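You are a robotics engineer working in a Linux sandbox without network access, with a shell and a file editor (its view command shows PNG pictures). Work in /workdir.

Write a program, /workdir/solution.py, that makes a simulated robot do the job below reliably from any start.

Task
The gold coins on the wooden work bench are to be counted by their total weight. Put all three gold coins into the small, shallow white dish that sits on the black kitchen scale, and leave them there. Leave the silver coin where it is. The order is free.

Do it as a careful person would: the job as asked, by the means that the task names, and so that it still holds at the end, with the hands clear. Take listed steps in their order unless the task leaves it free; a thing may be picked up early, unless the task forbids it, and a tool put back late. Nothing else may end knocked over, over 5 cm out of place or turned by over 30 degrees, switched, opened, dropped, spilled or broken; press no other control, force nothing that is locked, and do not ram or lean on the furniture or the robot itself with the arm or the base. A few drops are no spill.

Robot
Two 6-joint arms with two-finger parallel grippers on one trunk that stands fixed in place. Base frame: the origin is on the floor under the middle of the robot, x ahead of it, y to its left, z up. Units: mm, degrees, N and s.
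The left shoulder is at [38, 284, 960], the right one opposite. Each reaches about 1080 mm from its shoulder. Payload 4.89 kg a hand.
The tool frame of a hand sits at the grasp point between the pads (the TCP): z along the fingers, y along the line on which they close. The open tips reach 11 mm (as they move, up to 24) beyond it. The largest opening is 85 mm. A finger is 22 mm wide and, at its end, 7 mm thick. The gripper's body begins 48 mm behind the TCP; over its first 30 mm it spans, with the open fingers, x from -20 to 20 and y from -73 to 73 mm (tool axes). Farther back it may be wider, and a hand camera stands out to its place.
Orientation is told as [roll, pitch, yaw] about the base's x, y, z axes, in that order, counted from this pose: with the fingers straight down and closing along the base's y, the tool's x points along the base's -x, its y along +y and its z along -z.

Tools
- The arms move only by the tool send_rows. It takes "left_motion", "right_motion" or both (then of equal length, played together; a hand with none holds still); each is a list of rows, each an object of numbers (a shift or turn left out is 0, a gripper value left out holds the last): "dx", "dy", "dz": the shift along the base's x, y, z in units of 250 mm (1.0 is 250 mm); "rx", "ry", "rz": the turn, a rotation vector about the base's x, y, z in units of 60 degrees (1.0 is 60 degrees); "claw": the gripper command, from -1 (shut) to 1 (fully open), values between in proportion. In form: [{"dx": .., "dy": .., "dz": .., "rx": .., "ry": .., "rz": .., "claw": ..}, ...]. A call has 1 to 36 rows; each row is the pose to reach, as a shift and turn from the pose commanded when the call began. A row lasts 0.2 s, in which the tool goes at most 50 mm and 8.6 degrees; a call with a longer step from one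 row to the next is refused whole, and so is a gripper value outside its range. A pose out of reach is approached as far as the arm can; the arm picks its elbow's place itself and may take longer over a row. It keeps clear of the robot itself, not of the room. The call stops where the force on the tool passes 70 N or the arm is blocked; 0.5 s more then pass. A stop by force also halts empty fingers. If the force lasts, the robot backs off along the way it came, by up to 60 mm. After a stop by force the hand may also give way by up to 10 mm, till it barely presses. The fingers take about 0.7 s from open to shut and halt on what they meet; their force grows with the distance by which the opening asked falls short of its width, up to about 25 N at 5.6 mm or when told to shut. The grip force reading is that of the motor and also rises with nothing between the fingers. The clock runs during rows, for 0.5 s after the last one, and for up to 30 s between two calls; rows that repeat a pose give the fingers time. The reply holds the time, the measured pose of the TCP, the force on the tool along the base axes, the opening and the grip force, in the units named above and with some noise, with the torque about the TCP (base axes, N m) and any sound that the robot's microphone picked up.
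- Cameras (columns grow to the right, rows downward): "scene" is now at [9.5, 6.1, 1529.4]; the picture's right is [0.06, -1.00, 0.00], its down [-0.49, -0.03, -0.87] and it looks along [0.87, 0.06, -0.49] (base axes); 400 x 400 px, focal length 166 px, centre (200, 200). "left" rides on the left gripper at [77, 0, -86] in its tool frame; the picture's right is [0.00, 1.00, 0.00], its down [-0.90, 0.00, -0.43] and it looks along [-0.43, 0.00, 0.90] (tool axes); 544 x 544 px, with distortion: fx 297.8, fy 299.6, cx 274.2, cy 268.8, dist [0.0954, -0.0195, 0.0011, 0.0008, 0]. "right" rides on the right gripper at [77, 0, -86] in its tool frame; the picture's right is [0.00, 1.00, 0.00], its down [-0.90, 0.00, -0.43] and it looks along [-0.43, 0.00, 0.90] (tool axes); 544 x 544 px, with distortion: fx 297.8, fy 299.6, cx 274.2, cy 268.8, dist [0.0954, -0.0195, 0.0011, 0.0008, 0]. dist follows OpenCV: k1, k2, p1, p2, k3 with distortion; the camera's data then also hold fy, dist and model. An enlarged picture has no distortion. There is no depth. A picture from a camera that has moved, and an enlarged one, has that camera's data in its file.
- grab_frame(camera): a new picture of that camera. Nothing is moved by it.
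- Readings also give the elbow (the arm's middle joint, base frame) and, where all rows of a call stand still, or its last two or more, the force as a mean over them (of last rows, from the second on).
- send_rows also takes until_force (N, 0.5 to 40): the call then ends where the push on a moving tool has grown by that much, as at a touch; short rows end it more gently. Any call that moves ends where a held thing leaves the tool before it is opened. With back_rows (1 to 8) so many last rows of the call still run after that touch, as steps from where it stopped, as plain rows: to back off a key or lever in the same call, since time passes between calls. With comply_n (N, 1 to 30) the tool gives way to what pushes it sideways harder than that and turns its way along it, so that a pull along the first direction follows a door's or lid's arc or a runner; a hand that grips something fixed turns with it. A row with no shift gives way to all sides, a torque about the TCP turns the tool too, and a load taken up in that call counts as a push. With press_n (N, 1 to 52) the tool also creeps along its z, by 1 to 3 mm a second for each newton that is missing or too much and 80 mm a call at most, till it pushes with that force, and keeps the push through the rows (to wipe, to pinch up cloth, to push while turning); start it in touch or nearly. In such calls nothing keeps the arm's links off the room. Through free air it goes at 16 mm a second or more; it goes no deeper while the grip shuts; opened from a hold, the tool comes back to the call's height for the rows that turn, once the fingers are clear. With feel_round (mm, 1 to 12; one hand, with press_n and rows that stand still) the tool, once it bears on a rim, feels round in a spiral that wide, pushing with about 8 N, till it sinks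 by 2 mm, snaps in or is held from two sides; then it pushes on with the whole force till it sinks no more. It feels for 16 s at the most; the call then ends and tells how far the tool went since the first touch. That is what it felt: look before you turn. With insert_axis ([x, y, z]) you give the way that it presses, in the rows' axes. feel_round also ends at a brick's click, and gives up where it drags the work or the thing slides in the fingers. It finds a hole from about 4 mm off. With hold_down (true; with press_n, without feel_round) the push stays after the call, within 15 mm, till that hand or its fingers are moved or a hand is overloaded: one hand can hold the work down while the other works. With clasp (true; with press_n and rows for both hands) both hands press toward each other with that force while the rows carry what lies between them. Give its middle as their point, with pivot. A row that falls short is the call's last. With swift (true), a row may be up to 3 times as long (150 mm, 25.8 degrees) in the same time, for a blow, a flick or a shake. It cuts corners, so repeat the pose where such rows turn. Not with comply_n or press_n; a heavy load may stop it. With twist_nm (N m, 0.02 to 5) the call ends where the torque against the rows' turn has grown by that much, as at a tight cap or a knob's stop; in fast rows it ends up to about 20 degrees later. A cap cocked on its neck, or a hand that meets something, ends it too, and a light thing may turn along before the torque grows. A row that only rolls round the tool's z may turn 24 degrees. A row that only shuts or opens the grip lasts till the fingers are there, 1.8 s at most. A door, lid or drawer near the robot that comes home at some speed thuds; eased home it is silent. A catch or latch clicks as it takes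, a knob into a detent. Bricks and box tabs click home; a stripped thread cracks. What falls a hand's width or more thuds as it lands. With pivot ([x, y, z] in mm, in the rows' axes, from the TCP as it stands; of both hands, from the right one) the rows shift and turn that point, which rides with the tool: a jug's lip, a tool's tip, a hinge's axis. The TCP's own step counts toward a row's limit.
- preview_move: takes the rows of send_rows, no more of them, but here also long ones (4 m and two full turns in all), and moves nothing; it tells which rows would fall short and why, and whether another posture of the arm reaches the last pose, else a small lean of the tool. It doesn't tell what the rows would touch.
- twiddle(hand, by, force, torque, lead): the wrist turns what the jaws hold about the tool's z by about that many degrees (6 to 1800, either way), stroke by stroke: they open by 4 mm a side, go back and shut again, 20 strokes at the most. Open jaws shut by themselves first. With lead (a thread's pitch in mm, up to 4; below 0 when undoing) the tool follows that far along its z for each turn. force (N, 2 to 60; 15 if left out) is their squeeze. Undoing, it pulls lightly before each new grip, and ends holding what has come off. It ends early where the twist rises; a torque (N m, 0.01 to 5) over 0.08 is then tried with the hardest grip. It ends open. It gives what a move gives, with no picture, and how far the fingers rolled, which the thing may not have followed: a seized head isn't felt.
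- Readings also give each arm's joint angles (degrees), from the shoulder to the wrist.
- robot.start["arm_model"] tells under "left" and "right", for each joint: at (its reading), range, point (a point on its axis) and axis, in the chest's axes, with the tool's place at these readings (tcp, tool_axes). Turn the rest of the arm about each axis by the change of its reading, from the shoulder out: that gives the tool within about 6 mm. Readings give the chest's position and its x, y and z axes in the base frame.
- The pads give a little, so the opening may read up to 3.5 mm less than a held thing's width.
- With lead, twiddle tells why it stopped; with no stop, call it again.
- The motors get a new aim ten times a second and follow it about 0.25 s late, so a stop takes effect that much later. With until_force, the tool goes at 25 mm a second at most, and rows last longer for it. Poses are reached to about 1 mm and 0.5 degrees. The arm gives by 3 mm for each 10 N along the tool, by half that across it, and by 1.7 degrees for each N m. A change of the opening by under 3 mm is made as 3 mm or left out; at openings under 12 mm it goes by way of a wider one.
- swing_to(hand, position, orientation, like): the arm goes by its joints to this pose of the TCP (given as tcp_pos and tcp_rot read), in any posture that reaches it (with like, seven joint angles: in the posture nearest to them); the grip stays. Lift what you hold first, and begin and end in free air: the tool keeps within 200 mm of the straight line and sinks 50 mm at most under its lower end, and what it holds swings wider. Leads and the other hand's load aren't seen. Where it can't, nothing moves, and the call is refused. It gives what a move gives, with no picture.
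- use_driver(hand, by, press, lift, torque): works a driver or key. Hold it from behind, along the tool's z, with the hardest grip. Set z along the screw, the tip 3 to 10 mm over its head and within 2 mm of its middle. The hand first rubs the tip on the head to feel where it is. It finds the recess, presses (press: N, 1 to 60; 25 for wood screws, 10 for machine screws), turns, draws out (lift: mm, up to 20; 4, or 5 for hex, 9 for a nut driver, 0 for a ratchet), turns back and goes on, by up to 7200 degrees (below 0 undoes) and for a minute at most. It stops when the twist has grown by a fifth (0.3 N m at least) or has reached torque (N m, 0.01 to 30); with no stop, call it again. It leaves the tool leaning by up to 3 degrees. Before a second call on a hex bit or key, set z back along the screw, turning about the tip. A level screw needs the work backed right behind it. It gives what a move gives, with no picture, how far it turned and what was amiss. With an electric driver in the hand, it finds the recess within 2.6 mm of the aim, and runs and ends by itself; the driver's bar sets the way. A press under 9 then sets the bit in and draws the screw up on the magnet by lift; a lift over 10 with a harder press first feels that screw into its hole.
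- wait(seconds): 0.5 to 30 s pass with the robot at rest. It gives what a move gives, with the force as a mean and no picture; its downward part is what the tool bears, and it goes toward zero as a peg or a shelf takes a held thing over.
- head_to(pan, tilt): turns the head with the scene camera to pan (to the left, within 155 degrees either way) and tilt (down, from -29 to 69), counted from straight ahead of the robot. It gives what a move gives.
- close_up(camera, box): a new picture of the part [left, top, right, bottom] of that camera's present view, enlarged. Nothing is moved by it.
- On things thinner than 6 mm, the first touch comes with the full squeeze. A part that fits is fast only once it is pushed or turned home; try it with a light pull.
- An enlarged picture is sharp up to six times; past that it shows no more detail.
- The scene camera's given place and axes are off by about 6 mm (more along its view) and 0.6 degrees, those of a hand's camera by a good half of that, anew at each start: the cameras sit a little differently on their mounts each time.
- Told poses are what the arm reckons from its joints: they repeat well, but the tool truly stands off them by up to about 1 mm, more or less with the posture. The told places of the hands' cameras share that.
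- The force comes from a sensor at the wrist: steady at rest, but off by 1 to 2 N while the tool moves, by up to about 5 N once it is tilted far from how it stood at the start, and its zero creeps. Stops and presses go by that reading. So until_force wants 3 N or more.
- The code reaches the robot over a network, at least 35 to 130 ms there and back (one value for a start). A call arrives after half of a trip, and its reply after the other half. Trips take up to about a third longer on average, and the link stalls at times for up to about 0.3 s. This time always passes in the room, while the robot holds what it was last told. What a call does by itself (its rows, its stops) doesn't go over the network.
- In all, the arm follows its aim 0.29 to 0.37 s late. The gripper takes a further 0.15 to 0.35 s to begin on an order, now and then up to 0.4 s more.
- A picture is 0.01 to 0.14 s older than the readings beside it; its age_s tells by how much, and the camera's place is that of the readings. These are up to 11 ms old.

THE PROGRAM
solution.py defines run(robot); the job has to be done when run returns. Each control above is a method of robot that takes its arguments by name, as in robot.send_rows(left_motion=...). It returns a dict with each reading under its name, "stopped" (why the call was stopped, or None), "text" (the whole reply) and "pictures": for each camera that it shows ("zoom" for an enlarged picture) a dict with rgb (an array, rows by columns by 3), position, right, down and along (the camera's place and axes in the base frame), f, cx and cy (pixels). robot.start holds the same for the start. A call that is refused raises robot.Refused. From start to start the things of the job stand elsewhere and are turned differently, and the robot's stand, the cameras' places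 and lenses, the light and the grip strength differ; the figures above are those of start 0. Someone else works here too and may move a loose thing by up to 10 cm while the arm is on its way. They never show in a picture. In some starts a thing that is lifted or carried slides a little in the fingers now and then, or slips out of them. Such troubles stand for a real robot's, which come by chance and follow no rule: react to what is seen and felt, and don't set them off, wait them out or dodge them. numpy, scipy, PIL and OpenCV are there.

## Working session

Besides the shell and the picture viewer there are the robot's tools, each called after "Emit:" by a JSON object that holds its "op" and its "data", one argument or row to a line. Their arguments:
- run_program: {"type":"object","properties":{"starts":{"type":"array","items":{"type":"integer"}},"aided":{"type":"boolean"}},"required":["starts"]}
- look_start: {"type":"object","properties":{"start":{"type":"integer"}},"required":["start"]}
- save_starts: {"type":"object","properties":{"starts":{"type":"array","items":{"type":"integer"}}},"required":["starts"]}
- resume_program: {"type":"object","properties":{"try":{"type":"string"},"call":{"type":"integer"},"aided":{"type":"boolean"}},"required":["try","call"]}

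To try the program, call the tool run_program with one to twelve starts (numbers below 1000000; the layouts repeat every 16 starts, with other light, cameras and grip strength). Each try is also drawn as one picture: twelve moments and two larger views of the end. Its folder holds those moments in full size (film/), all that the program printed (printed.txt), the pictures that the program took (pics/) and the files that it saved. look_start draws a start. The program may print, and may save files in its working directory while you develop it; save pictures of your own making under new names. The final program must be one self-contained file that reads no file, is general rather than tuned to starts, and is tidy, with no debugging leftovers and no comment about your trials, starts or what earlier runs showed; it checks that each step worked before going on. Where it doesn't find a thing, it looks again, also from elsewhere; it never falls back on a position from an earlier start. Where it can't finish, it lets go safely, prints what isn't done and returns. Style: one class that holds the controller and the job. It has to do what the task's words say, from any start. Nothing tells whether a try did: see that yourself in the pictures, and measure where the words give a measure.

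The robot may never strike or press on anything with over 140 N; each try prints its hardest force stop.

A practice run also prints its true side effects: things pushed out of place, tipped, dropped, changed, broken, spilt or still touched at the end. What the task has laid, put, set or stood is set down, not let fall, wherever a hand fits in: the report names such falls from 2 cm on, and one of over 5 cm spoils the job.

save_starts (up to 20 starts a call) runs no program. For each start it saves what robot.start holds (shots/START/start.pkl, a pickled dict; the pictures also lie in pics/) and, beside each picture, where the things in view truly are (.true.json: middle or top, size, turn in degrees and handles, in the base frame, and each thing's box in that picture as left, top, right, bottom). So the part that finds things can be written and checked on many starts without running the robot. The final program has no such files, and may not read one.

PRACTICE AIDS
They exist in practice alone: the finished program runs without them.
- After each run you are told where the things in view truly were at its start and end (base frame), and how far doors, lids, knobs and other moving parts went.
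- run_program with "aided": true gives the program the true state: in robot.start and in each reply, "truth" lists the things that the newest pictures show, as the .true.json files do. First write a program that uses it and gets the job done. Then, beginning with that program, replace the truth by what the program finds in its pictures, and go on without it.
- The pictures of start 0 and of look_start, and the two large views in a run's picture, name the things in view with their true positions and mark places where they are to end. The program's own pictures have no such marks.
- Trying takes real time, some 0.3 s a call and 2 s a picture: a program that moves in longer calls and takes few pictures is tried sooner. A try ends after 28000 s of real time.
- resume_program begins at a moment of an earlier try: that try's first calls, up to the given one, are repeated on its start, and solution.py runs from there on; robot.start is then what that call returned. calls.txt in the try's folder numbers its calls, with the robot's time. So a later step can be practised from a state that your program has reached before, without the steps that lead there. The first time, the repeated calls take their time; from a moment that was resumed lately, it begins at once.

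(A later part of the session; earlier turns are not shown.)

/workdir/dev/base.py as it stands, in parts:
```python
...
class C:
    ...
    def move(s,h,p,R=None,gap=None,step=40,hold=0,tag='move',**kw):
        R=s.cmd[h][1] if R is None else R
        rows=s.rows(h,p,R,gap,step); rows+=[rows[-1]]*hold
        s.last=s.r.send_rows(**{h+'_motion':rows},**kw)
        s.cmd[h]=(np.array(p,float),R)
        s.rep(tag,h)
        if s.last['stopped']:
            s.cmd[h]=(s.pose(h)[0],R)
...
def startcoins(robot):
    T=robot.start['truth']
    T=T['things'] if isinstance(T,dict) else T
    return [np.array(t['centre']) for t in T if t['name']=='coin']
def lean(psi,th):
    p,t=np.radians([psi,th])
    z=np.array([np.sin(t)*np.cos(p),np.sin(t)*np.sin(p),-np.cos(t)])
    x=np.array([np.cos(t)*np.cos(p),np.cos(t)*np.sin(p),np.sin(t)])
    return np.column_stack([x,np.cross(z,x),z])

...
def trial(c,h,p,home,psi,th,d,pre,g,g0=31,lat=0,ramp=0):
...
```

```bash
cd /workdir; d=$(ls -d runs/* | tail -1); sort -k2,2n -k4,4nr $d/out.txt
```

```text
th 45 d 1 (1.2) pre 0 g 0 lat 0 roll -0.0 OK   (24.0, 25.1) (24.0, 24.4) rise 0.7 moved 0,0,11 tilt 1
th 45 d 1 (1.4) pre 0 g 23 lat 0 roll -0.0 OK   (24.3, 1.1) (24.3, 1.7) rise 0.4 moved -0,-1,11 tilt 0
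th 45 d -1 (-0.3) pre 0 g 0 lat 0 roll -0.0 FAIL (24.8, 24.7) (0.0, 20.1) rise 0.6 moved 1,5,0 tilt 0
th 45 d -1 (-1.0) pre 0 g 23 lat 0 roll -0.0 OK   (24.8, 17.9) (24.8, 18.4) rise 0.3 moved 0,0,11 tilt 0
th 45 d -3 (-3.0) pre 0 g 0 lat 0 roll -0.1 FAIL (0.0, 15.1) (0.0, 19.8) rise 2.2 moved -0,-6,0 tilt 0
th 45 d -3 (-3.3) pre 0 g 23 lat 0 roll -0.0 OK   (24.3, 2.3) (24.3, 2.0) rise 0.3 moved 0,0,11 tilt 0
th 45 d -5 (-4.9) pre 0 g 23 lat 0 roll 0.0 FAIL (22.7, 0.2) (22.7, 0.1) rise 0.4 moved -2,0,0 tilt 0
th 45 d -5 (-5.0) pre 0 g 0 lat 0 roll -0.0 FAIL (0.0, 20.7) (0.0, 20.3) rise 0.3 moved -9,0,0 tilt 0
th 45 d -7 (-6.8) pre 0 g 0 lat 0 roll 0.0 FAIL (0.0, 20.3) (0.0, 20.4) rise 0.3 moved -7,-1,0 tilt 0
th 45 d -7 (-7.3) pre 0 g 23 lat 0 roll 0.0 FAIL (22.7, 0.0) (22.7, 0.0) rise 0.4 moved 0,0,0 tilt 0
th 50 d 1 (0.7) pre 0 g 0 lat 0 roll 0.2 OK   (24.3, 25.4) (24.3, 24.8) rise 0.3 moved 0,0,12 tilt 0
th 50 d 1 (2.0) pre 0 g 23 lat 0 roll 0.1 OK   (29.2, 3.1) (24.0, 1.8) rise 0.1 moved 0,0,12 tilt 0
th 50 d -1 (-1.1) pre 0 g 23 lat 0 roll 0.1 OK   (24.8, 18.0) (24.8, 18.3) rise 0.3 moved 0,0,12 tilt 0
th 50 d -1 (-1.2) pre 0 g 0 lat 0 roll 0.1 OK   (24.8, 24.7) (24.8, 24.5) rise 0.4 moved -0,-1,12 tilt 0
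th 50 d -3 (-2.5) pre 0 g 23 lat 0 roll 0.2 FAIL (22.4, 0.1) (22.7, 0.1) rise 2.3 moved -0,-7,0 tilt 0
th 50 d -3 (-3.4) pre 0 g 0 lat 0 roll 0.3 FAIL (0.0, 15.1) (0.0, 19.8) rise 1.7 moved -3,5,0 tilt 0
th 50 d -5 (-4.9) pre 0 g 0 lat 0 roll 0.1 FAIL (0.0, 15.1) (0.0, 20.3) rise 0.3 moved -9,0,0 tilt 0
th 50 d -5 (-5.3) pre 0 g 23 lat 0 roll -0.0 FAIL (23.5, 1.1) (22.7, 0.0) rise 0.3 moved 0,0,0 tilt 0
th 50 d -7 (-6.7) pre 0 g 0 lat 0 roll -0.0 FAIL (0.0, 16.6) (0.0, 20.4) rise 0.4 moved -7,-1,0 tilt 0
th 50 d -7 (-6.7) pre 0 g 23 lat 0 roll -0.0 FAIL (21.6, 0.7) (24.0, 0.0) rise 0.4 moved -1,-1,0 tilt 0
th 55 d 1 (0.8) pre 0 g 0 lat 0 roll -0.0 OK   (24.3, 25.0) (24.3, 24.7) rise 0.3 moved 0,0,11 tilt 0
th 55 d 1 (1.2) pre 0 g 23 lat 0 roll 0.0 OK   (24.3, 24.7) (24.3, 24.1) rise 0.3 moved 0,0,12 tilt 0
th 55 d -1 (-1.2) pre 0 g 0 lat 0 roll 0.0 OK   (24.8, 24.5) (24.8, 25.0) rise 0.3 moved -0,-1,11 tilt 0
th 55 d -1 (-1.2) pre 0 g 23 lat 0 roll 0.0 OK   (24.8, 18.1) (24.8, 17.9) rise 0.3 moved 0,0,12 tilt 0
th 55 d -3 (-2.8) pre 0 g 23 lat 0 roll -0.1 OK   (24.3, 24.1) (24.3, 24.1) rise 0.3 moved 0,0,12 tilt 0
th 55 d -3 (-3.0) pre 0 g 0 lat 0 roll -0.1 OK   (24.3, 24.3) (24.3, 24.3) rise 0.3 moved 0,0,11 tilt 0
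th 55 d -5 (-4.6) pre 0 g 0 lat 0 roll 0.0 OK   (24.0, 24.0) (24.0, 25.0) rise 0.3 moved 0,0,11 tilt 0
th 55 d -5 (-5.3) pre 0 g 23 lat 0 roll 0.0 FAIL (22.4, 0.1) (22.4, 0.1) rise 0.3 moved -2,-1,0 tilt 0
th 55 d -7 (-6.8) pre 0 g 23 lat 0 roll 0.0 FAIL (22.7, 0.0) (22.7, 0.1) rise 0.3 moved 0,0,0 tilt 0
th 55 d -7 (-6.9) pre 0 g 0 lat 0 roll 0.0 FAIL (0.0, 15.3) (0.0, 20.2) rise 0.8 moved -7,0,0 tilt 0
th 60 d 1 (0.9) pre 0 g 23 lat 0 roll 0.0 OK   (24.0, 5.6) (24.0, 6.0) rise 0.3 moved 1,-0,12 tilt 0
th 60 d 1 (1.1) pre 0 g 0 lat 0 roll 0.0 OK   (24.3, 25.1) (24.3, 24.7) rise 0.3 moved 0,1,11 tilt 0
th 60 d -1 (-0.8) pre 0 g 23 lat 0 roll 0.0 OK   (24.8, 18.1) (24.8, 18.0) rise 0.3 moved -0,-1,12 tilt 0
th 60 d -1 (-0.9) pre 0 g 0 lat 0 roll 0.0 OK   (24.8, 24.7) (24.8, 24.8) rise 0.3 moved 0,0,12 tilt 0
th 60 d -3 (-2.7) pre 0 g 23 lat 0 roll 0.0 OK   (24.8, 18.8) (24.8, 18.1) rise 0.1 moved 1,-0,12 tilt 0
th 60 d -3 (-3.3) pre 0 g 0 lat 0 roll 0.0 OK   (24.3, 24.8) (24.3, 24.6) rise 0.3 moved 0,0,11 tilt 0
th 60 d -5 (-4.8) pre 0 g 23 lat 0 roll 0.0 FAIL (21.6, 0.9) (24.0, 0.1) rise 0.5 moved -3,0,0 tilt 0
th 60 d -5 (-5.3) pre 0 g 0 lat 0 roll 0.0 FAIL (0.0, 14.7) (0.0, 20.5) rise 1.7 moved -6,0,0 tilt 0
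th 60 d -7 (-6.5) pre 0 g 23 lat 0 roll 0.0 FAIL (23.2, 0.2) (22.7, 0.1) rise 0.2 moved 0,0,0 tilt 0
th 60 d -7 (-7.2) pre 0 g 0 lat 0 roll 0.0 FAIL (0.0, 15.1) (0.0, 20.5) rise 0.2 moved -8,0,0 tilt 0
th 65 d 1 (1.1) pre 0 g 0 lat 0 roll 0.0 OK   (24.3, 25.3) (24.3, 24.7) rise 0.2 moved 0,0,12 tilt 0
th 65 d 1 (1.2) pre 0 g 23 lat 0 roll 0.0 OK   (24.3, 23.8) (24.3, 24.2) rise 0.2 moved -0,-1,11 tilt 0
th 65 d -1 (-0.8) pre 0 g 0 lat 0 roll 0.0 OK   (24.8, 24.5) (24.8, 24.8) rise 0.2 moved -0,-1,11 tilt 0
th 65 d -1 (-1.4) pre 0 g 23 lat 0 roll 0.0 OK   (24.8, 17.9) (24.8, 18.4) rise 0.3 moved 0,0,12 tilt 0
th 65 d -3 (-3.1) pre 0 g 23 lat 0 roll 0.0 OK   (24.8, 24.4) (24.8, 24.3) rise 0.2 moved 0,0,12 tilt 0
th 65 d -3 (-3.3) pre 0 g 0 lat 0 roll -0.0 OK   (24.8, 24.6) (24.8, 25.4) rise 0.2 moved 0,0,11 tilt 0
th 65 d -5 (-4.9) pre 0 g 0 lat 0 roll 0.0 OK   (24.0, 24.6) (24.0, 24.8) rise 0.4 moved 0,0,12 tilt 0
th 65 d -5 (-5.2) pre 0 g 23 lat 0 roll 0.0 FAIL (24.0, 1.8) (22.7, 0.0) rise 0.4 moved -1,0,0 tilt 0
th 65 d -7 (-6.7) pre 0 g 23 lat 0 roll 0.0 FAIL (21.6, 1.0) (24.0, 0.2) rise 1.0 moved -1,0,0 tilt 0
th 65 d -7 (-6.9) pre 0 g 0 lat 0 roll 0.0 FAIL (0.0, 15.0) (0.0, 19.6) rise 1.8 moved -1,2,0 tilt 0
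```

```bash
cd /workdir; cat dev/base.py > solution.py; cat >> solution.py <<'EOF'
def run(robot):
    c=C(robot)
    h='right'
    p=startcoins(robot)[0]; home=np.array([745,-170,801.])
    c.move(h,[700,-200,950],lean(90,0))
    c.move(h,[700,-200,950],lean(90,45))
    for th in [50,55,45,60,38,28]:
        for d in [0,1.5,3,4.5]:
            for g in ([0,23] if th in(50,55,45) else [0]):
                p=trial(c,h,p,home,90,th,d,0,g)
EOF
```

```text
(no output)
```

Emit:
{"op": "run_program", "data": {
  "starts": [0],
  "aided": true
}}

```text
start 0: the program ran to its end; ended at 403 s after 290 calls; force stops 0; side effects: none; picture: runs/009_start0/film.png
truly, at the start (base frame, mm): coin middle [750.0, -134.0, 801.0], turned -146.0 degrees; cake dish top [808.0, 0.0, 822.0], turned -90.0 degrees; coin middle [813.0, 149.0, 801.0], turned 116.0 degrees; coin middle [885.0, -233.0, 801.0], turned 12.0 degrees; coin middle [728.0, 270.0, 801.0], turned -90.0 degrees; kitchen scale tare button middle [702.0, -55.0, 819.0], slid to -0.0 (shut 0.0, open 2.0)
truly, at the end (base frame, mm): coin middle [755.0, -95.0, 801.0], turned -170.0 degrees; cake dish top [808.0, 0.0, 822.0], turned -90.0 degrees; coin middle [813.0, 149.0, 801.0], turned 116.0 degrees; coin middle [885.0, -233.0, 801.0], turned 12.0 degrees; kitchen scale tare button middle [702.0, -55.0, 819.0], slid to -0.0 (shut 0.0, open 2.0); kitchen scale middle [788.0, 0.0, 809.0], turned -90.0 degrees; sauce dish middle [808.0, 0.0, 830.0], turned -90.0 degrees; tea spoon drawer middle [846.0, -50.0, 667.0], slid to 0.0 (shut 0.0, open 328.0); coin middle [728.0, 270.0, 801.0], turned -90.0 degrees; clip drawer middle [846.0, -478.0, 667.0], slid to 0.0 (shut 0.0, open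 328.0)
truly, parts that move: kitchen scale tare button slides from 0 (shut) to 2 (open) mm: -0 at the start, -0 to -0 on the way, -0 at the end; tea spoon drawer slides from 0 (shut) to 328 (open) mm: 0 at the start, 0 to 0 on the way, 0 at the end; cup sealer power switch turns from -10 (shut) to 10 (open) degrees: -10 at the start, -10 to -10 on the way, -10 at the end; clip drawer slides from 0 (shut) to 328 (open) mm: 0 at the start, 0 to 0 on the way, 0 at the end
```

```bash
cd /workdir; d=$(ls -d runs/* | tail -1); sort -k2,2n -k4,4nr $d/out.txt | sed 's/pre 0 //; s/lat 0 roll [-0-9.]* //'
```

```text
th 28 d 4.5 (5.3) g 0 FAIL (0.0, 15.2) (0.0, 20.0) rise 0.7 moved 0,0,0 tilt 0
th 28 d 3 (3.8) g 0 FAIL (0.0, 14.9) (0.0, 18.8) rise -0.1 moved 0,0,0 tilt 0
th 28 d 1.5 (2.5) g 0 FAIL (0.0, 15.0) (0.0, 18.6) rise 0.3 moved 0,0,0 tilt 0
th 28 d 0 (1.0) g 0 FAIL (0.0, 15.3) (0.0, 20.5) rise 0.7 moved 0,0,0 tilt 0
th 38 d 4.5 (4.7) g 0 FAIL (0.0, 15.4) (0.0, 20.1) rise 0.3 moved 11,-2,0 tilt 0
th 38 d 3 (2.5) g 0 FAIL (0.0, 20.1) (0.0, 20.1) rise 0.4 moved 30,-0,0 tilt 0
th 38 d 1.5 (1.7) g 0 FAIL (0.0, 15.7) (0.0, 20.5) rise 2.1 moved 1,5,0 tilt 0
th 38 d 0 (0.6) g 0 FAIL (0.0, 15.4) (0.0, 20.3) rise 2.3 moved 3,4,0 tilt 0
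th 45 d 4.5 (4.3) g 0 FAIL (0.0, 18.8) (0.0, 19.3) rise 0.3 moved 11,-0,0 tilt 0
th 45 d 4.5 (4.8) g 23 FAIL (23.5, 0.2) (23.5, 0.0) rise 0.4 moved 1,-0,0 tilt 0
th 45 d 3 (3.0) g 0 OK   (23.5, 24.8) (23.5, 24.9) rise 0.9 moved 0,0,11 tilt 0
th 45 d 3 (3.0) g 23 FAIL (23.5, 0.8) (23.2, 0.0) rise 0.4 moved 1,-0,0 tilt 0
th 45 d 1.5 (1.7) g 0 OK   (24.0, 25.1) (23.5, 24.7) rise 0.6 moved 0,0,11 tilt 0
th 45 d 1.5 (1.9) g 23 FAIL (24.3, 12.6) (23.2, 0.1) rise 0.4 moved 0,0,0 tilt 0
th 45 d 0 (-0.2) g 23 FAIL (22.4, 0.0) (22.7, 0.1) rise 2.1 moved 1,-4,0 tilt 0
th 45 d 0 (0.4) g 0 FAIL (0.0, 14.8) (0.0, 19.3) rise 2.1 moved 1,8,0 tilt 0
th 50 d 4.5 (4.4) g 23 FAIL (22.7, 0.0) (22.7, 0.0) rise 0.3 moved 1,-0,0 tilt 0
th 50 d 4.5 (4.6) g 0 FAIL (0.0, 15.2) (0.0, 20.0) rise 0.2 moved 9,-0,0 tilt 0
th 50 d 3 (2.7) g 0 FAIL (0.0, 20.1) (0.0, 20.3) rise 0.3 moved 12,-0,0 tilt 0
th 50 d 3 (3.4) g 23 FAIL (22.4, 2.0) (24.0, 0.1) rise 0.5 moved 2,-0,0 tilt 0
th 50 d 1.5 (1.4) g 0 OK   (24.0, 24.6) (24.0, 24.9) rise 0.3 moved 0,0,12 tilt 0
th 50 d 1.5 (1.6) g 23 OK   (24.0, 2.5) (24.0, 2.7) rise 0.3 moved -0,-1,12 tilt 0
th 50 d 0 (-0.5) g 0 OK   (24.8, 24.7) (24.8, 25.1) rise 0.5 moved 0,0,11 tilt 1
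th 50 d 0 (0.7) g 23 OK   (24.3, 0.1) (24.3, 24.5) rise 0.3 moved 0,0,12 tilt 0
th 55 d 4.5 (4.4) g 23 FAIL (24.0, 0.0) (24.0, 0.1) rise 0.3 moved 2,-0,0 tilt 0
th 55 d 4.5 (4.7) g 0 FAIL (0.0, 20.2) (0.0, 20.4) rise 0.3 moved 10,-1,0 tilt 0
th 55 d 3 (2.6) g 23 OK   (24.0, 1.2) (24.0, 1.2) rise 0.3 moved 0,1,12 tilt 0
th 55 d 3 (3.2) g 0 OK   (23.5, 25.1) (23.5, 24.3) rise 0.3 moved -0,-1,11 tilt 0
th 55 d 1.5 (1.0) g 23 FAIL (24.3, 13.6) (22.7, 0.0) rise 0.4 moved 1,-1,0 tilt 0
th 55 d 1.5 (2.1) g 0 FAIL (0.0, 20.4) (0.0, 19.9) rise 0.2 moved 35,2,0 tilt 0
th 55 d 0 (-0.1) g 23 OK   (24.8, 17.5) (24.8, 18.6) rise 0.3 moved 0,0,12 tilt 0
th 55 d 0 (0.0) g 0 OK   (24.8, 24.6) (24.8, 25.1) rise 0.3 moved -1,-1,11 tilt 0
th 60 d 4.5 (4.4) g 0 FAIL (0.0, 20.1) (0.0, 20.9) rise 0.2 moved 12,1,0 tilt 0
th 60 d 3 (2.9) g 0 FAIL (0.0, 19.7) (0.0, 20.2) rise 0.2 moved 18,1,0 tilt 0
th 60 d 1.5 (1.6) g 0 OK   (24.0, 24.9) (24.0, 25.0) rise 0.2 moved -0,-1,11 tilt 0
th 60 d 0 (-0.4) g 0 OK   (24.8, 24.4) (24.8, 24.6) rise 0.3 moved 0,0,12 tilt 0
```

```bash
cd /workdir; cat > dev/motion.py <<'EOF'
import cv2
import numpy as np
from scipy import ndimage, optimize
from scipy.spatial.transform import Rotation

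HANDS = ("left", "right")
INWARD = {"left": -1.0, "right": 1.0}
UP = np.array([0.0, 0.0, 1.0])
TOOL_DOWN = np.diag([-1.0, 1.0, -1.0])
COIN_RADIUS, COIN_HEIGHT = 12.5, 2.0
DISH_RADIUS, DISH_HEIGHT, DISH_FLOOR = 42.0, 24.0, 4.0
SCALE_SIZE, SCALE_HEIGHT = (220.0, 170.0), 18.0
TIP = np.array([-11.0, 0.0, 23.4])
PINCH_LEANS = (60.0, 57.0, 54.0)
PLACE_LEAN = 42.0
PINCH_SETBACK = 1.2
OPEN_GAP, RELEASE_GAP = 34.0, 29.5
TOUCH_FORCE = 3.0
MAP_ORIGIN, MAP_SHAPE, MAP_CELL = np.array([400.0, -750.0]), (400, 750), 2.0
HAND_BALLS = np.array(
    [(x, side * y, z, r) for side in (-1, 1) for x, y, z, r in
     [(-6, 20, 18.4, 7), (6, 20, 18.4, 7), (0, 23, 2, 14), (0, 28, -22, 22), (0, 42, -55, 26)]]
    + [(-5, 0, 32, 3), (0, 0, -85, 40), (0, 0, -130, 40), (0, 0, -180, 42), (0, 0, -260, 47), (77, 0, -95, 38)],
    float)


class CoinJob:
    def __init__(self, robot):
        self.robot = robot
        self.state = robot.start
        self.arms = {hand: self.arm_sizes(hand) for hand in HANDS}
        self.bench = 800.0
        self.levels = []
        self.active = None

    def arm_sizes(self, hand):
        model = self.state["arm_model"][hand]
        point, axis = np.array(model["point"]), np.array(model["axis"])
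        tool_z = np.array(model["tool_axes"])[:, 2]
        span = lambda i, j: np.linalg.norm(np.cross(point[j] - point[i], axis[1]))
        return {"base": point[0] + self.state["chest position"], "upper": span(1, 3), "fore": span(3, 4),
                "offset": abs((point[5] - point[0]) @ axis[1]), "wrist": abs((point[6] - point[5]) @ axis[5]),
                "tool": (model["tcp"] - point[5]) @ tool_z}

    @staticmethod
    def axes(heading, lean):
        return Rotation.from_euler("yz", [-lean, heading], degrees=True).as_matrix() @ np.diag([1.0, -1.0, -1.0])

    def tool(self, hand):
        turn = Rotation.from_euler("xyz", self.state[hand + "_tcp_rot"], degrees=True)
        return np.array(self.state[hand + "_tcp_pos"], float), turn.as_matrix() @ TOOL_DOWN

    def pose(self, hand):
        tcp, axes = self.tool(hand)
        tip = tcp + axes @ TIP
        heading = np.degrees(np.arctan2(axes[1, 0], axes[0, 0]))
        lean = np.degrees(np.arcsin(axes[2, 0]))
        plane = self.posture(hand, [*tip, heading, lean])["plane"]
        return np.array([*tip, plane + (heading - plane) % 360, lean])

    def posture(self, hand, pose):
        arm, axes = self.arms[hand], self.axes(*pose[3:])
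        tcp = pose[:3] - axes @ TIP
        centre = tcp - arm["tool"] * axes[:, 2]
        out = (centre - arm["base"])[:2]
        plane = np.arctan2(out[1], out[0]) - INWARD[hand] * np.arcsin(min(1.0, arm["offset"] / np.hypot(*out)))
        across = np.array([-np.sin(plane), np.cos(plane), 0.0])
        link = np.cross(axes[:, 2], across)
        link /= np.linalg.norm(link)
        knee = centre - arm["wrist"] * link
        inward = INWARD[hand] * across
        forearm_end = knee - arm["offset"] * inward
        balls = [(*(knee - 22 * link), 47), (*(knee + 55 * link), 42), (*(knee - 65 * inward), 42),
                 (*(forearm_end - 12 * inward), 48)]
        balls = np.vstack([np.column_stack([tcp + HAND_BALLS[:, :3] @ axes.T, HAND_BALLS[:, 3]]), balls])
        return {"plane": np.degrees(plane), "balls": balls,
                "stretch": np.linalg.norm(forearm_end - arm["base"]) / (arm["upper"] + arm["fore"]),
                "roll": np.degrees(np.arccos(np.clip(-link @ axes[:, 0], -1, 1))),
                "outboard": np.max(-INWARD[hand] * balls[:, 1] + balls[:, 3]) - abs(arm["base"][1])}

    def reaches(self, hand, pose):
        posture = self.posture(hand, pose)
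        return 0.3 < posture["stretch"] < 0.985 and posture["roll"] < 168 and posture["outboard"] < 210

    def move(self, hand, targets, step=40.0, gap=None, **options):
        path = [self.pose(hand)]
        for target in np.atleast_2d(np.array(targets, float)):
            change = target - path[-1]
            turn = np.hypot(*change[3:])
            count = max(1, int(np.ceil(max((np.linalg.norm(change[:3]) + 0.45 * turn) / step, turn / 7.5))))
            path += list(np.linspace(path[-1], target, count + 1)[1:])
        for first in range(1, len(path), 22):
            tcp, axes = self.tool(hand)
            rows = []
            for pose in path[first:first + 22]:
                aim = self.axes(*pose[3:])
                shift = (pose[:3] - aim @ TIP - tcp) / 250
                turn = Rotation.from_matrix(aim @ axes.T).as_rotvec(degrees=True) / 60
                rows.append(dict(zip(("dx", "dy", "dz", "rx", "ry", "rz"), map(float, [*shift, *turn]))))
            if gap is not None:
                rows[0]["claw"] = gap / 42.5 - 1
            self.state = self.robot.send_rows(**{hand + "_motion": rows}, **options)
            if self.state["stopped"]:
                return False
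        return True

    def shift(self, hand, by, **options):
        return self.move(hand, self.pose(hand) + [*by, 0, 0], **options)

    def grip(self, hand, gap):
        self.state = self.robot.send_rows(**{hand + "_motion": [{"claw": gap / 42.5 - 1}] * 3})

    def holds_coin(self, hand):
        return abs(self.state[hand + "_finger_gap"] - 2 * COIN_RADIUS) < 3 and self.state[hand + "_finger_force"] > 5

    def touch_down(self, hand, pose, depth):
        return not self.move(hand, pose - [0, 0, depth, 0, 0], step=1.0, until_force=TOUCH_FORCE)

    def home(self, hand, heading=180.0):
        return np.array([520.0, -INWARD[hand] * 340, self.bench + 280, heading, 0.0])

    def travel(self, hand, target, gap=None):
        now = self.pose(hand)
        height = self.bench + 125
        way = [np.array([*now[:2], max(now[2], height), *now[3:]])]
        if abs(target[3] - now[3]) > 80:
            way += [self.home(hand, np.clip(now[3], 50, 310)), self.home(hand, np.clip(target[3], 50, 310))]
        way += [np.array([*target[:2], max(target[2], height), *target[3:]]), target]
        return self.move(hand, way, gap=gap)

    def use(self, hand):
        if self.active not in (None, hand):
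            self.travel(self.active, self.home(self.active))
        self.active = hand

    def clearance(self, balls, above):
        cells = ((balls[:, :2] - MAP_ORIGIN) / MAP_CELL).T
        room = np.inf
        for top, distance in self.levels:
            if top > above + 1:
                beside = ndimage.map_coordinates(distance, cells, order=1, mode="nearest")
                room = min(room, np.min(np.hypot(beside, np.maximum(balls[:, 2] - top, 0)) - balls[:, 3]))
        return room

    def poses_at(self, hand, point, lean):
        towards = point[:2] - self.arms[hand]["base"][:2]
        bearing = np.degrees(np.arctan2(towards[1], towards[0]))
        for heading in bearing + np.arange(-110.0, 111.0, 5.0):
            pose = np.array([*point, heading, lean])
            plane = self.posture(hand, pose)["plane"]
            pose[3] = plane + (heading - plane) % 360
            if self.reaches(hand, pose):
                yield pose

    def place_pose(self, hand, point, like):
        options = [pose for pose in self.poses_at(hand, point, PLACE_LEAN) if (pose[3] > 180) == (like > 180)
                   and self.reaches(hand, pose + [0, 0, 100, 0, 0])]
        def cost(pose):
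            posture = self.posture(hand, pose)
            return (abs(pose[3] - like) / 40 + max(0, posture["stretch"] - 0.93) * 40 + max(0, posture["roll"] - 150) / 10
                    + max(0, 25 - self.clearance(posture["balls"], self.dish[2])) / 5)
        return min(options, key=cost, default=None)

    def plan_pinch(self, coin, hands=HANDS):
        best = (-np.inf, None, None, None)
        for hand in hands:
            delivers = {side: self.place_pose(hand, self.dish, 180 + 130 * side) is not None for side in (-1, 1)}
            for lean in PINCH_LEANS:
                for pose in self.poses_at(hand, coin, lean):
                    posture = self.posture(hand, pose)
                    balls = posture["balls"]
                    wrist = np.min(balls[-4:, 2] - balls[-4:, 3]) - self.bench
                    if wrist < 12:
                        continue
                    room = self.clearance(balls, coin[2])
                    aside = abs((pose[3] + 180) % 360 - 180)
                    score = (min(room, 14) + min(wrist, 25) / 5 + (lean - 60) / 1.5 - max(0, aside - 45) / 8
                             - max(0, posture["outboard"] - 140) / 12 - max(0, posture["stretch"] - 0.93) * 60
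                             - 12 * (not delivers[1 if pose[3] > 180 else -1]) + 2 * (hand == self.active) - 1.5 * (pose[3] > 180))
                    if score > best[0]:
                        best = (score, hand, pose, room)
        return best[1:]

    def low_way(self, hand, start, end):
        count = int(max(np.linalg.norm((end - start)[:2]) / 15, abs(end[3] - start[3]) / 4, 4)) + 1
        way = np.linspace(start, end, count)
        way[:, 2] = start[2]
        for pose in way:
            while self.clearance(self.posture(hand, pose)["balls"], self.bench) < 8 and pose[2] < self.bench + 150:
                pose[2] += 3
        way[:, 2] = ndimage.maximum_filter1d(way[:, 2], 3)
        return way
EOF
cat > dev/aided.py <<'EOF'

import pickle
class Dev(CoinJob):
    log=[]
    def snap(self,cam,tag,box=None):
        o=self.robot.close_up(camera=cam,box=box) if box else self.robot.grab_frame(camera=cam)
        p=list(o['pictures'].values())[0]
        T=o['truth']; T=T['things'] if isinstance(T,dict) else T
        self.log.append(dict(tag=tag,cam=cam,pic=p,truth=T,state={k:v for k,v in self.state.items() if k not in('pictures','truth','arm_model','text')},coins=[c.copy() for c in getattr(self,'coins',[])]))
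        return T
    def P(self,*a): print(f"{self.state['time_s']:.0f}",*a); self.lines.append(' '.join(map(str,(f"{self.state['time_s']:.0f}",)+a)))
    def near(self,T,p):
        cs=[np.array(t['centre'],float) for t in T if t['name']=='coin' and abs(t['yaw']+90)>0.5]
        cs=[c for c in cs if np.hypot(*(c-self.dish)[:2])>35]
        return min(cs,key=lambda c:np.linalg.norm(c-p),default=None)
    def go(self):
        self.lines=[]
        for h in HANDS: self.move(h,self.home(h))
        self.state=self.robot.head_to(pan=0,tilt=42)
        T=self.snap('scene','scene')
        self.snap('scene','scenezoom',[100,145,210,255]); self.snap('scene','scenezoom',[190,145,300,255])
        for h in HANDS: self.move(h,[700,-INWARD[h]*220,1130,180,-8])
        for h in HANDS: T=T+self.snap(h,'survey')
        for h in HANDS: self.move(h,self.home(h))
        self.dish=np.array([t['top'] for t in T if t['name']=='cake dish'][0],float)
        coins={tuple(t['centre']) for t in T if t['name']=='coin' and abs(t['yaw']+90)>0.5}
        self.coins=[np.array(c,float) for c in sorted(coins,key=lambda c:c[1])]
        X,Y=np.meshgrid(MAP_ORIGIN[0]+MAP_CELL*np.arange(MAP_SHAPE[0]),MAP_ORIGIN[1]+MAP_CELL*np.arange(MAP_SHAPE[1]),indexing='ij')
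        dt=lambda m: ndimage.distance_transform_edt(~m)*MAP_CELL
        self.levels=[(818,dt((abs(X-self.dish[0]+20)<110)&(abs(Y-self.dish[1])<85))),(842,dt(np.hypot(X-self.dish[0],Y-self.dish[1])<42)),(950,dt(X>max(self.dish[0]+70,max(c[0] for c in self.coins)+60)))]
        Z=[195,230,350,385]
        for c in self.coins:
          for attempt in range(4):
            h,pose,room=self.plan_pinch(c-[0,0,1])
            po=self.posture(h,pose)
            self.P('coin',c,h,pose[3:].round(),'room',round(room),'out',round(po['outboard']),'roll',round(po['roll']))
            self.use(h)
            if not self.travel(h,pose+[0,0,65,0,0],gap=OPEN_GAP): self.P('STOP',self.state['stopped'])
            c1=self.near(self.snap(h,'hover'),c); self.snap(h,'hoverzoom',Z)
            if c1 is None: self.P('none seen'); break
            if np.linalg.norm(c1-c)>5: self.P('MOVED',c1); c=c1; continue
            hd=np.array([np.cos(np.radians(pose[3])),np.sin(np.radians(pose[3])),0])
            pose[:3]=c1-[0,0,1]+PINCH_SETBACK*hd
            self.move(h,pose+[0,0,6,0,0]); self.touch_down(h,pose,6)
            c1=self.near(self.snap(h,'touch',Z),c); now=self.pose(h)
            if np.linalg.norm(c1-c)>5: self.P('MOVED late',c1); c=c1; continue
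            self.grip(h,0); g=self.state[h+'_finger_gap']
            self.move(h,now+[0,0,14,0,0],step=5)
            self.P(' d',round((c1-now[:3])@hd,1),'z',now[2].round(1),'gap',g,self.state[h+'_finger_gap'],'HELD' if self.holds_coin(h) else 'MISSED',self.state[h+'_joint angles'][-1])
            T=self.snap(h,'lifted')
            if self.holds_coin(h):
                pl=self.place_pose(h,self.dish,pose[3])
                way=self.low_way(h,self.pose(h),pl)
                ok=self.move(h,way,step=30)
                self.P(' carried',pl[3:].round(),'z',way[-1,2].round(),'err',(self.pose(h)-way[-1]).round(1),self.state['stopped'],self.holds_coin(h))
                T=self.snap(h,'overdish')
            if not self.holds_coin(h):
                self.shift(h,[0,0,60],gap=OPEN_GAP); c=self.near(self.snap(h,'lost'),c); self.P(' LOST now',c)
                if c is None: break
                continue
            self.move(h,pl+[0,0,14,0,0],step=12); self.touch_down(h,pl,4)
            self.P(' set z',self.pose(h)[2].round(1),self.holds_coin(h),(self.state['stopped'] or '')[25:60])
            self.grip(h,RELEASE_GAP); self.shift(h,[0,0,60],step=15)
            T=self.snap(h,'after',[130,130,410,410])
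            self.P(' dish',[(t['centre'],t['tilt']) for t in T if t['name'] in('coin','sauce dish') and np.hypot(*(np.array(t['centre'])-self.dish)[:2])<60])
            break
        self.use(None)
        for h in HANDS: self.move(h,[700,-INWARD[h]*220,1130,180,-8]); self.snap(h,'final')
def run(robot):
    d=Dev(robot)
    try: d.go()
    finally:
        pickle.dump(d.log,open('log.pkl','wb'))
EOF
cat dev/motion.py dev/aided.py > solution.py
cat > dev/t_plan.py <<'EOF'
import sys,pickle,json,time; sys.path.insert(0,'/workdir')
from solution import *
for s in range(16):
    class R: start=pickle.load(open(f'/workdir/shots/{s}/start.pkl','rb'))
    j=CoinJob(R)
    if s==0: print(j.arms,j.pose('left'),j.posture('left',j.pose('left'))['roll'])
    T=sum([json.load(open(f'/workdir/shots/{s}/pics/000_{c}.true.json'))['things'] for c in('scene','left','right')],[])
    j.dish=np.array([t['top'] for t in T if t['name']=='cake dish'][0],float)
    coins=[np.array(c,float) for c in {tuple(t['centre']) for t in T if t['name']=='coin' and abs(t['yaw']+90)>0.5}]
    X,Y=np.meshgrid(MAP_ORIGIN[0]+MAP_CELL*np.arange(MAP_SHAPE[0]),MAP_ORIGIN[1]+MAP_CELL*np.arange(MAP_SHAPE[1]),indexing='ij')
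    dt=lambda m: ndimage.distance_transform_edt(~m)*MAP_CELL
    j.levels=[(818,dt((abs(X-j.dish[0]+20)<110)&(abs(Y-j.dish[1])<85))),(842,dt(np.hypot(X-j.dish[0],Y-j.dish[1])<42)),(950,dt(X>max(j.dish[0]+70,max(c[0] for c in coins)+60)))]
    o=[]
    for c in coins:
        t=time.time(); h,p,room=j.plan_pinch(c-[0,0,1]); pl=j.place_pose(h,j.dish,p[3])
        o.append(f"{c[:2]} {h[0]} {p[3]:.0f}/{p[4]:.0f} r{room:.0f} o{j.posture(h,p)['outboard']:.0f} -> "+(f"{pl[3]:.0f} {j.posture(h,pl)['stretch']:.2f}" if pl is not None else 'NONE'))
    print(s,' | '.join(o))
print(time.time()-t)
EOF
python3 dev/t_plan.py
```

```text
{'left': {'base': array([ 60. , 420.1, 959.8]), 'upper': np.float64(425.0526579941836), 'fore': np.float64(392.0220746535436), 'offset': np.float64(134.00558), 'wrist': np.float64(99.99230000000003), 'tool': np.float64(241.73971000000003)}, 'right': {'base': array([  60. , -419.9,  959.8]), 'upper': np.float64(424.9955531565172), 'fore': np.float64(392.01557104027995), 'offset': np.float64(133.98246), 'wrist': np.float64(100.0689), 'tool': np.float64(241.95305000000002)}} [ 5.30440824e+02  2.11500000e+02  1.10281923e+03  1.80000000e+02
 -1.00000000e-01] 9.026656246977993
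0 [813. 149.] r 337/60 r26 o-446 -> 339 0.81 | [ 750. -134.] l 26/60 r20 o-440 -> 26 0.82 | [ 885. -233.] r 313/60 r20 o-140 -> 314 0.88
1 [ 819. -270.] r 311/60 r26 o-108 -> 322 0.92 | [ 912. -351.] r 305/60 r54 o-47 -> 322 0.92 | [805.  67.] r 318/60 r30 o-414 -> 322 0.92
2 [869. -95.] r 317/60 r49 o-261 -> 355 0.95 | [739. 386.] l 57/60 r59 o-13 -> 57 0.88 | [745. -63.] l 30/60 r103 o-379 -> 32 0.81
3 [ 735. -321.] r 308/60 r15 o-65 -> 309 0.87 | [ 890. -402.] r 301/60 r32 o3 -> 299 0.90 | [797.  56.] l 39/60 r25 o-287 -> 5 0.94
4 [ 613. -113.] l 21/60 r54 o-405 -> 22 0.72 | [ 786. -209.] r 316/60 r38 o-153 -> 314 0.88 | [736. 271.] l 48/60 r41 o-102 -> 47 0.80
5 [754. 133.] l 43/60 r22 o-221 -> 24 0.93 | [ 860. -223.] r 314/60 r50 o-147 -> 341 0.92 | [731. -49.] l 30/60 r40 o-366 -> 24 0.93
6 [ 738. -205.] l 22/60 r68 o-500 -> 21 0.89 | [ 875. -288.] r 309/60 r42 o-97 -> 316 0.92 | [682. 182.] l 39/60 r77 o-164 -> 31 0.92
7 [ 868. -373.] r 303/60 r65 o-26 -> 315 0.93 | [ 743. -332.] r 307/60 r71 o-58 -> 315 0.93 | [739. 131.] l 42/60 r81 o-221 -> 9 0.97
8 [714. 136.] l 37/60 r13 o-202 -> 39 0.91 | [ 847. -326.] r 307/60 r69 o-66 -> 323 0.93 | [ 680. -232.] l 19/60 r152 o-517 -> 19 0.86
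9 [ 734. -239.] l 16/60 r110 o-515 -> 13 0.75 | [ 712. -153.] l 24/60 r86 o-452 -> 23 0.77 | [666. 196.] r 325/60 r38 o-527 -> 327 0.87
10 [850. 221.] l 46/60 r14 o-148 -> 31 0.93 | [ 896. -262.] r 311/60 r71 o-118 -> 348 0.93 | [ 751. -210.] l 18/60 r143 o-492 -> 16 0.89
11 [723. 256.] l 46/60 r46 o-113 -> 48 0.90 | [ 913. -191.] r 315/60 r55 o-175 -> 369 0.97
12 [847. -50.] l 34/60 r73 o-379 -> 35 0.79 | [798. 329.] l 333/54 r14 o176 -> 320 0.73 | [686.  58.] l 35/60 r70 o-273 -> 35 0.79
13 [ 822. -180.] r 312/60 r64 o-189 -> 341 0.92 | [ 838. -268.] r 311/60 r79 o-110 -> 341 0.92 | [703. 203.] l 41/60 r24 o-151 -> 42 0.88
14 [811. 332.] l 53/60 r26 o-60 -> 55 0.89 | [815.   0.] l 36/60 r22 o-335 -> 35 0.83 | [ 878. -160.] r 313/60 r39 o-209 -> 354 0.94
15 [ 869. -114.] r 66/60 r34 o89 -> 65 0.86 | [753. -80.] l 44/60 r14 o-433 -> 45 0.91 | [779. 188.] r 340/60 r29 o-476 -> 340 0.90
0.0896003246307373
```

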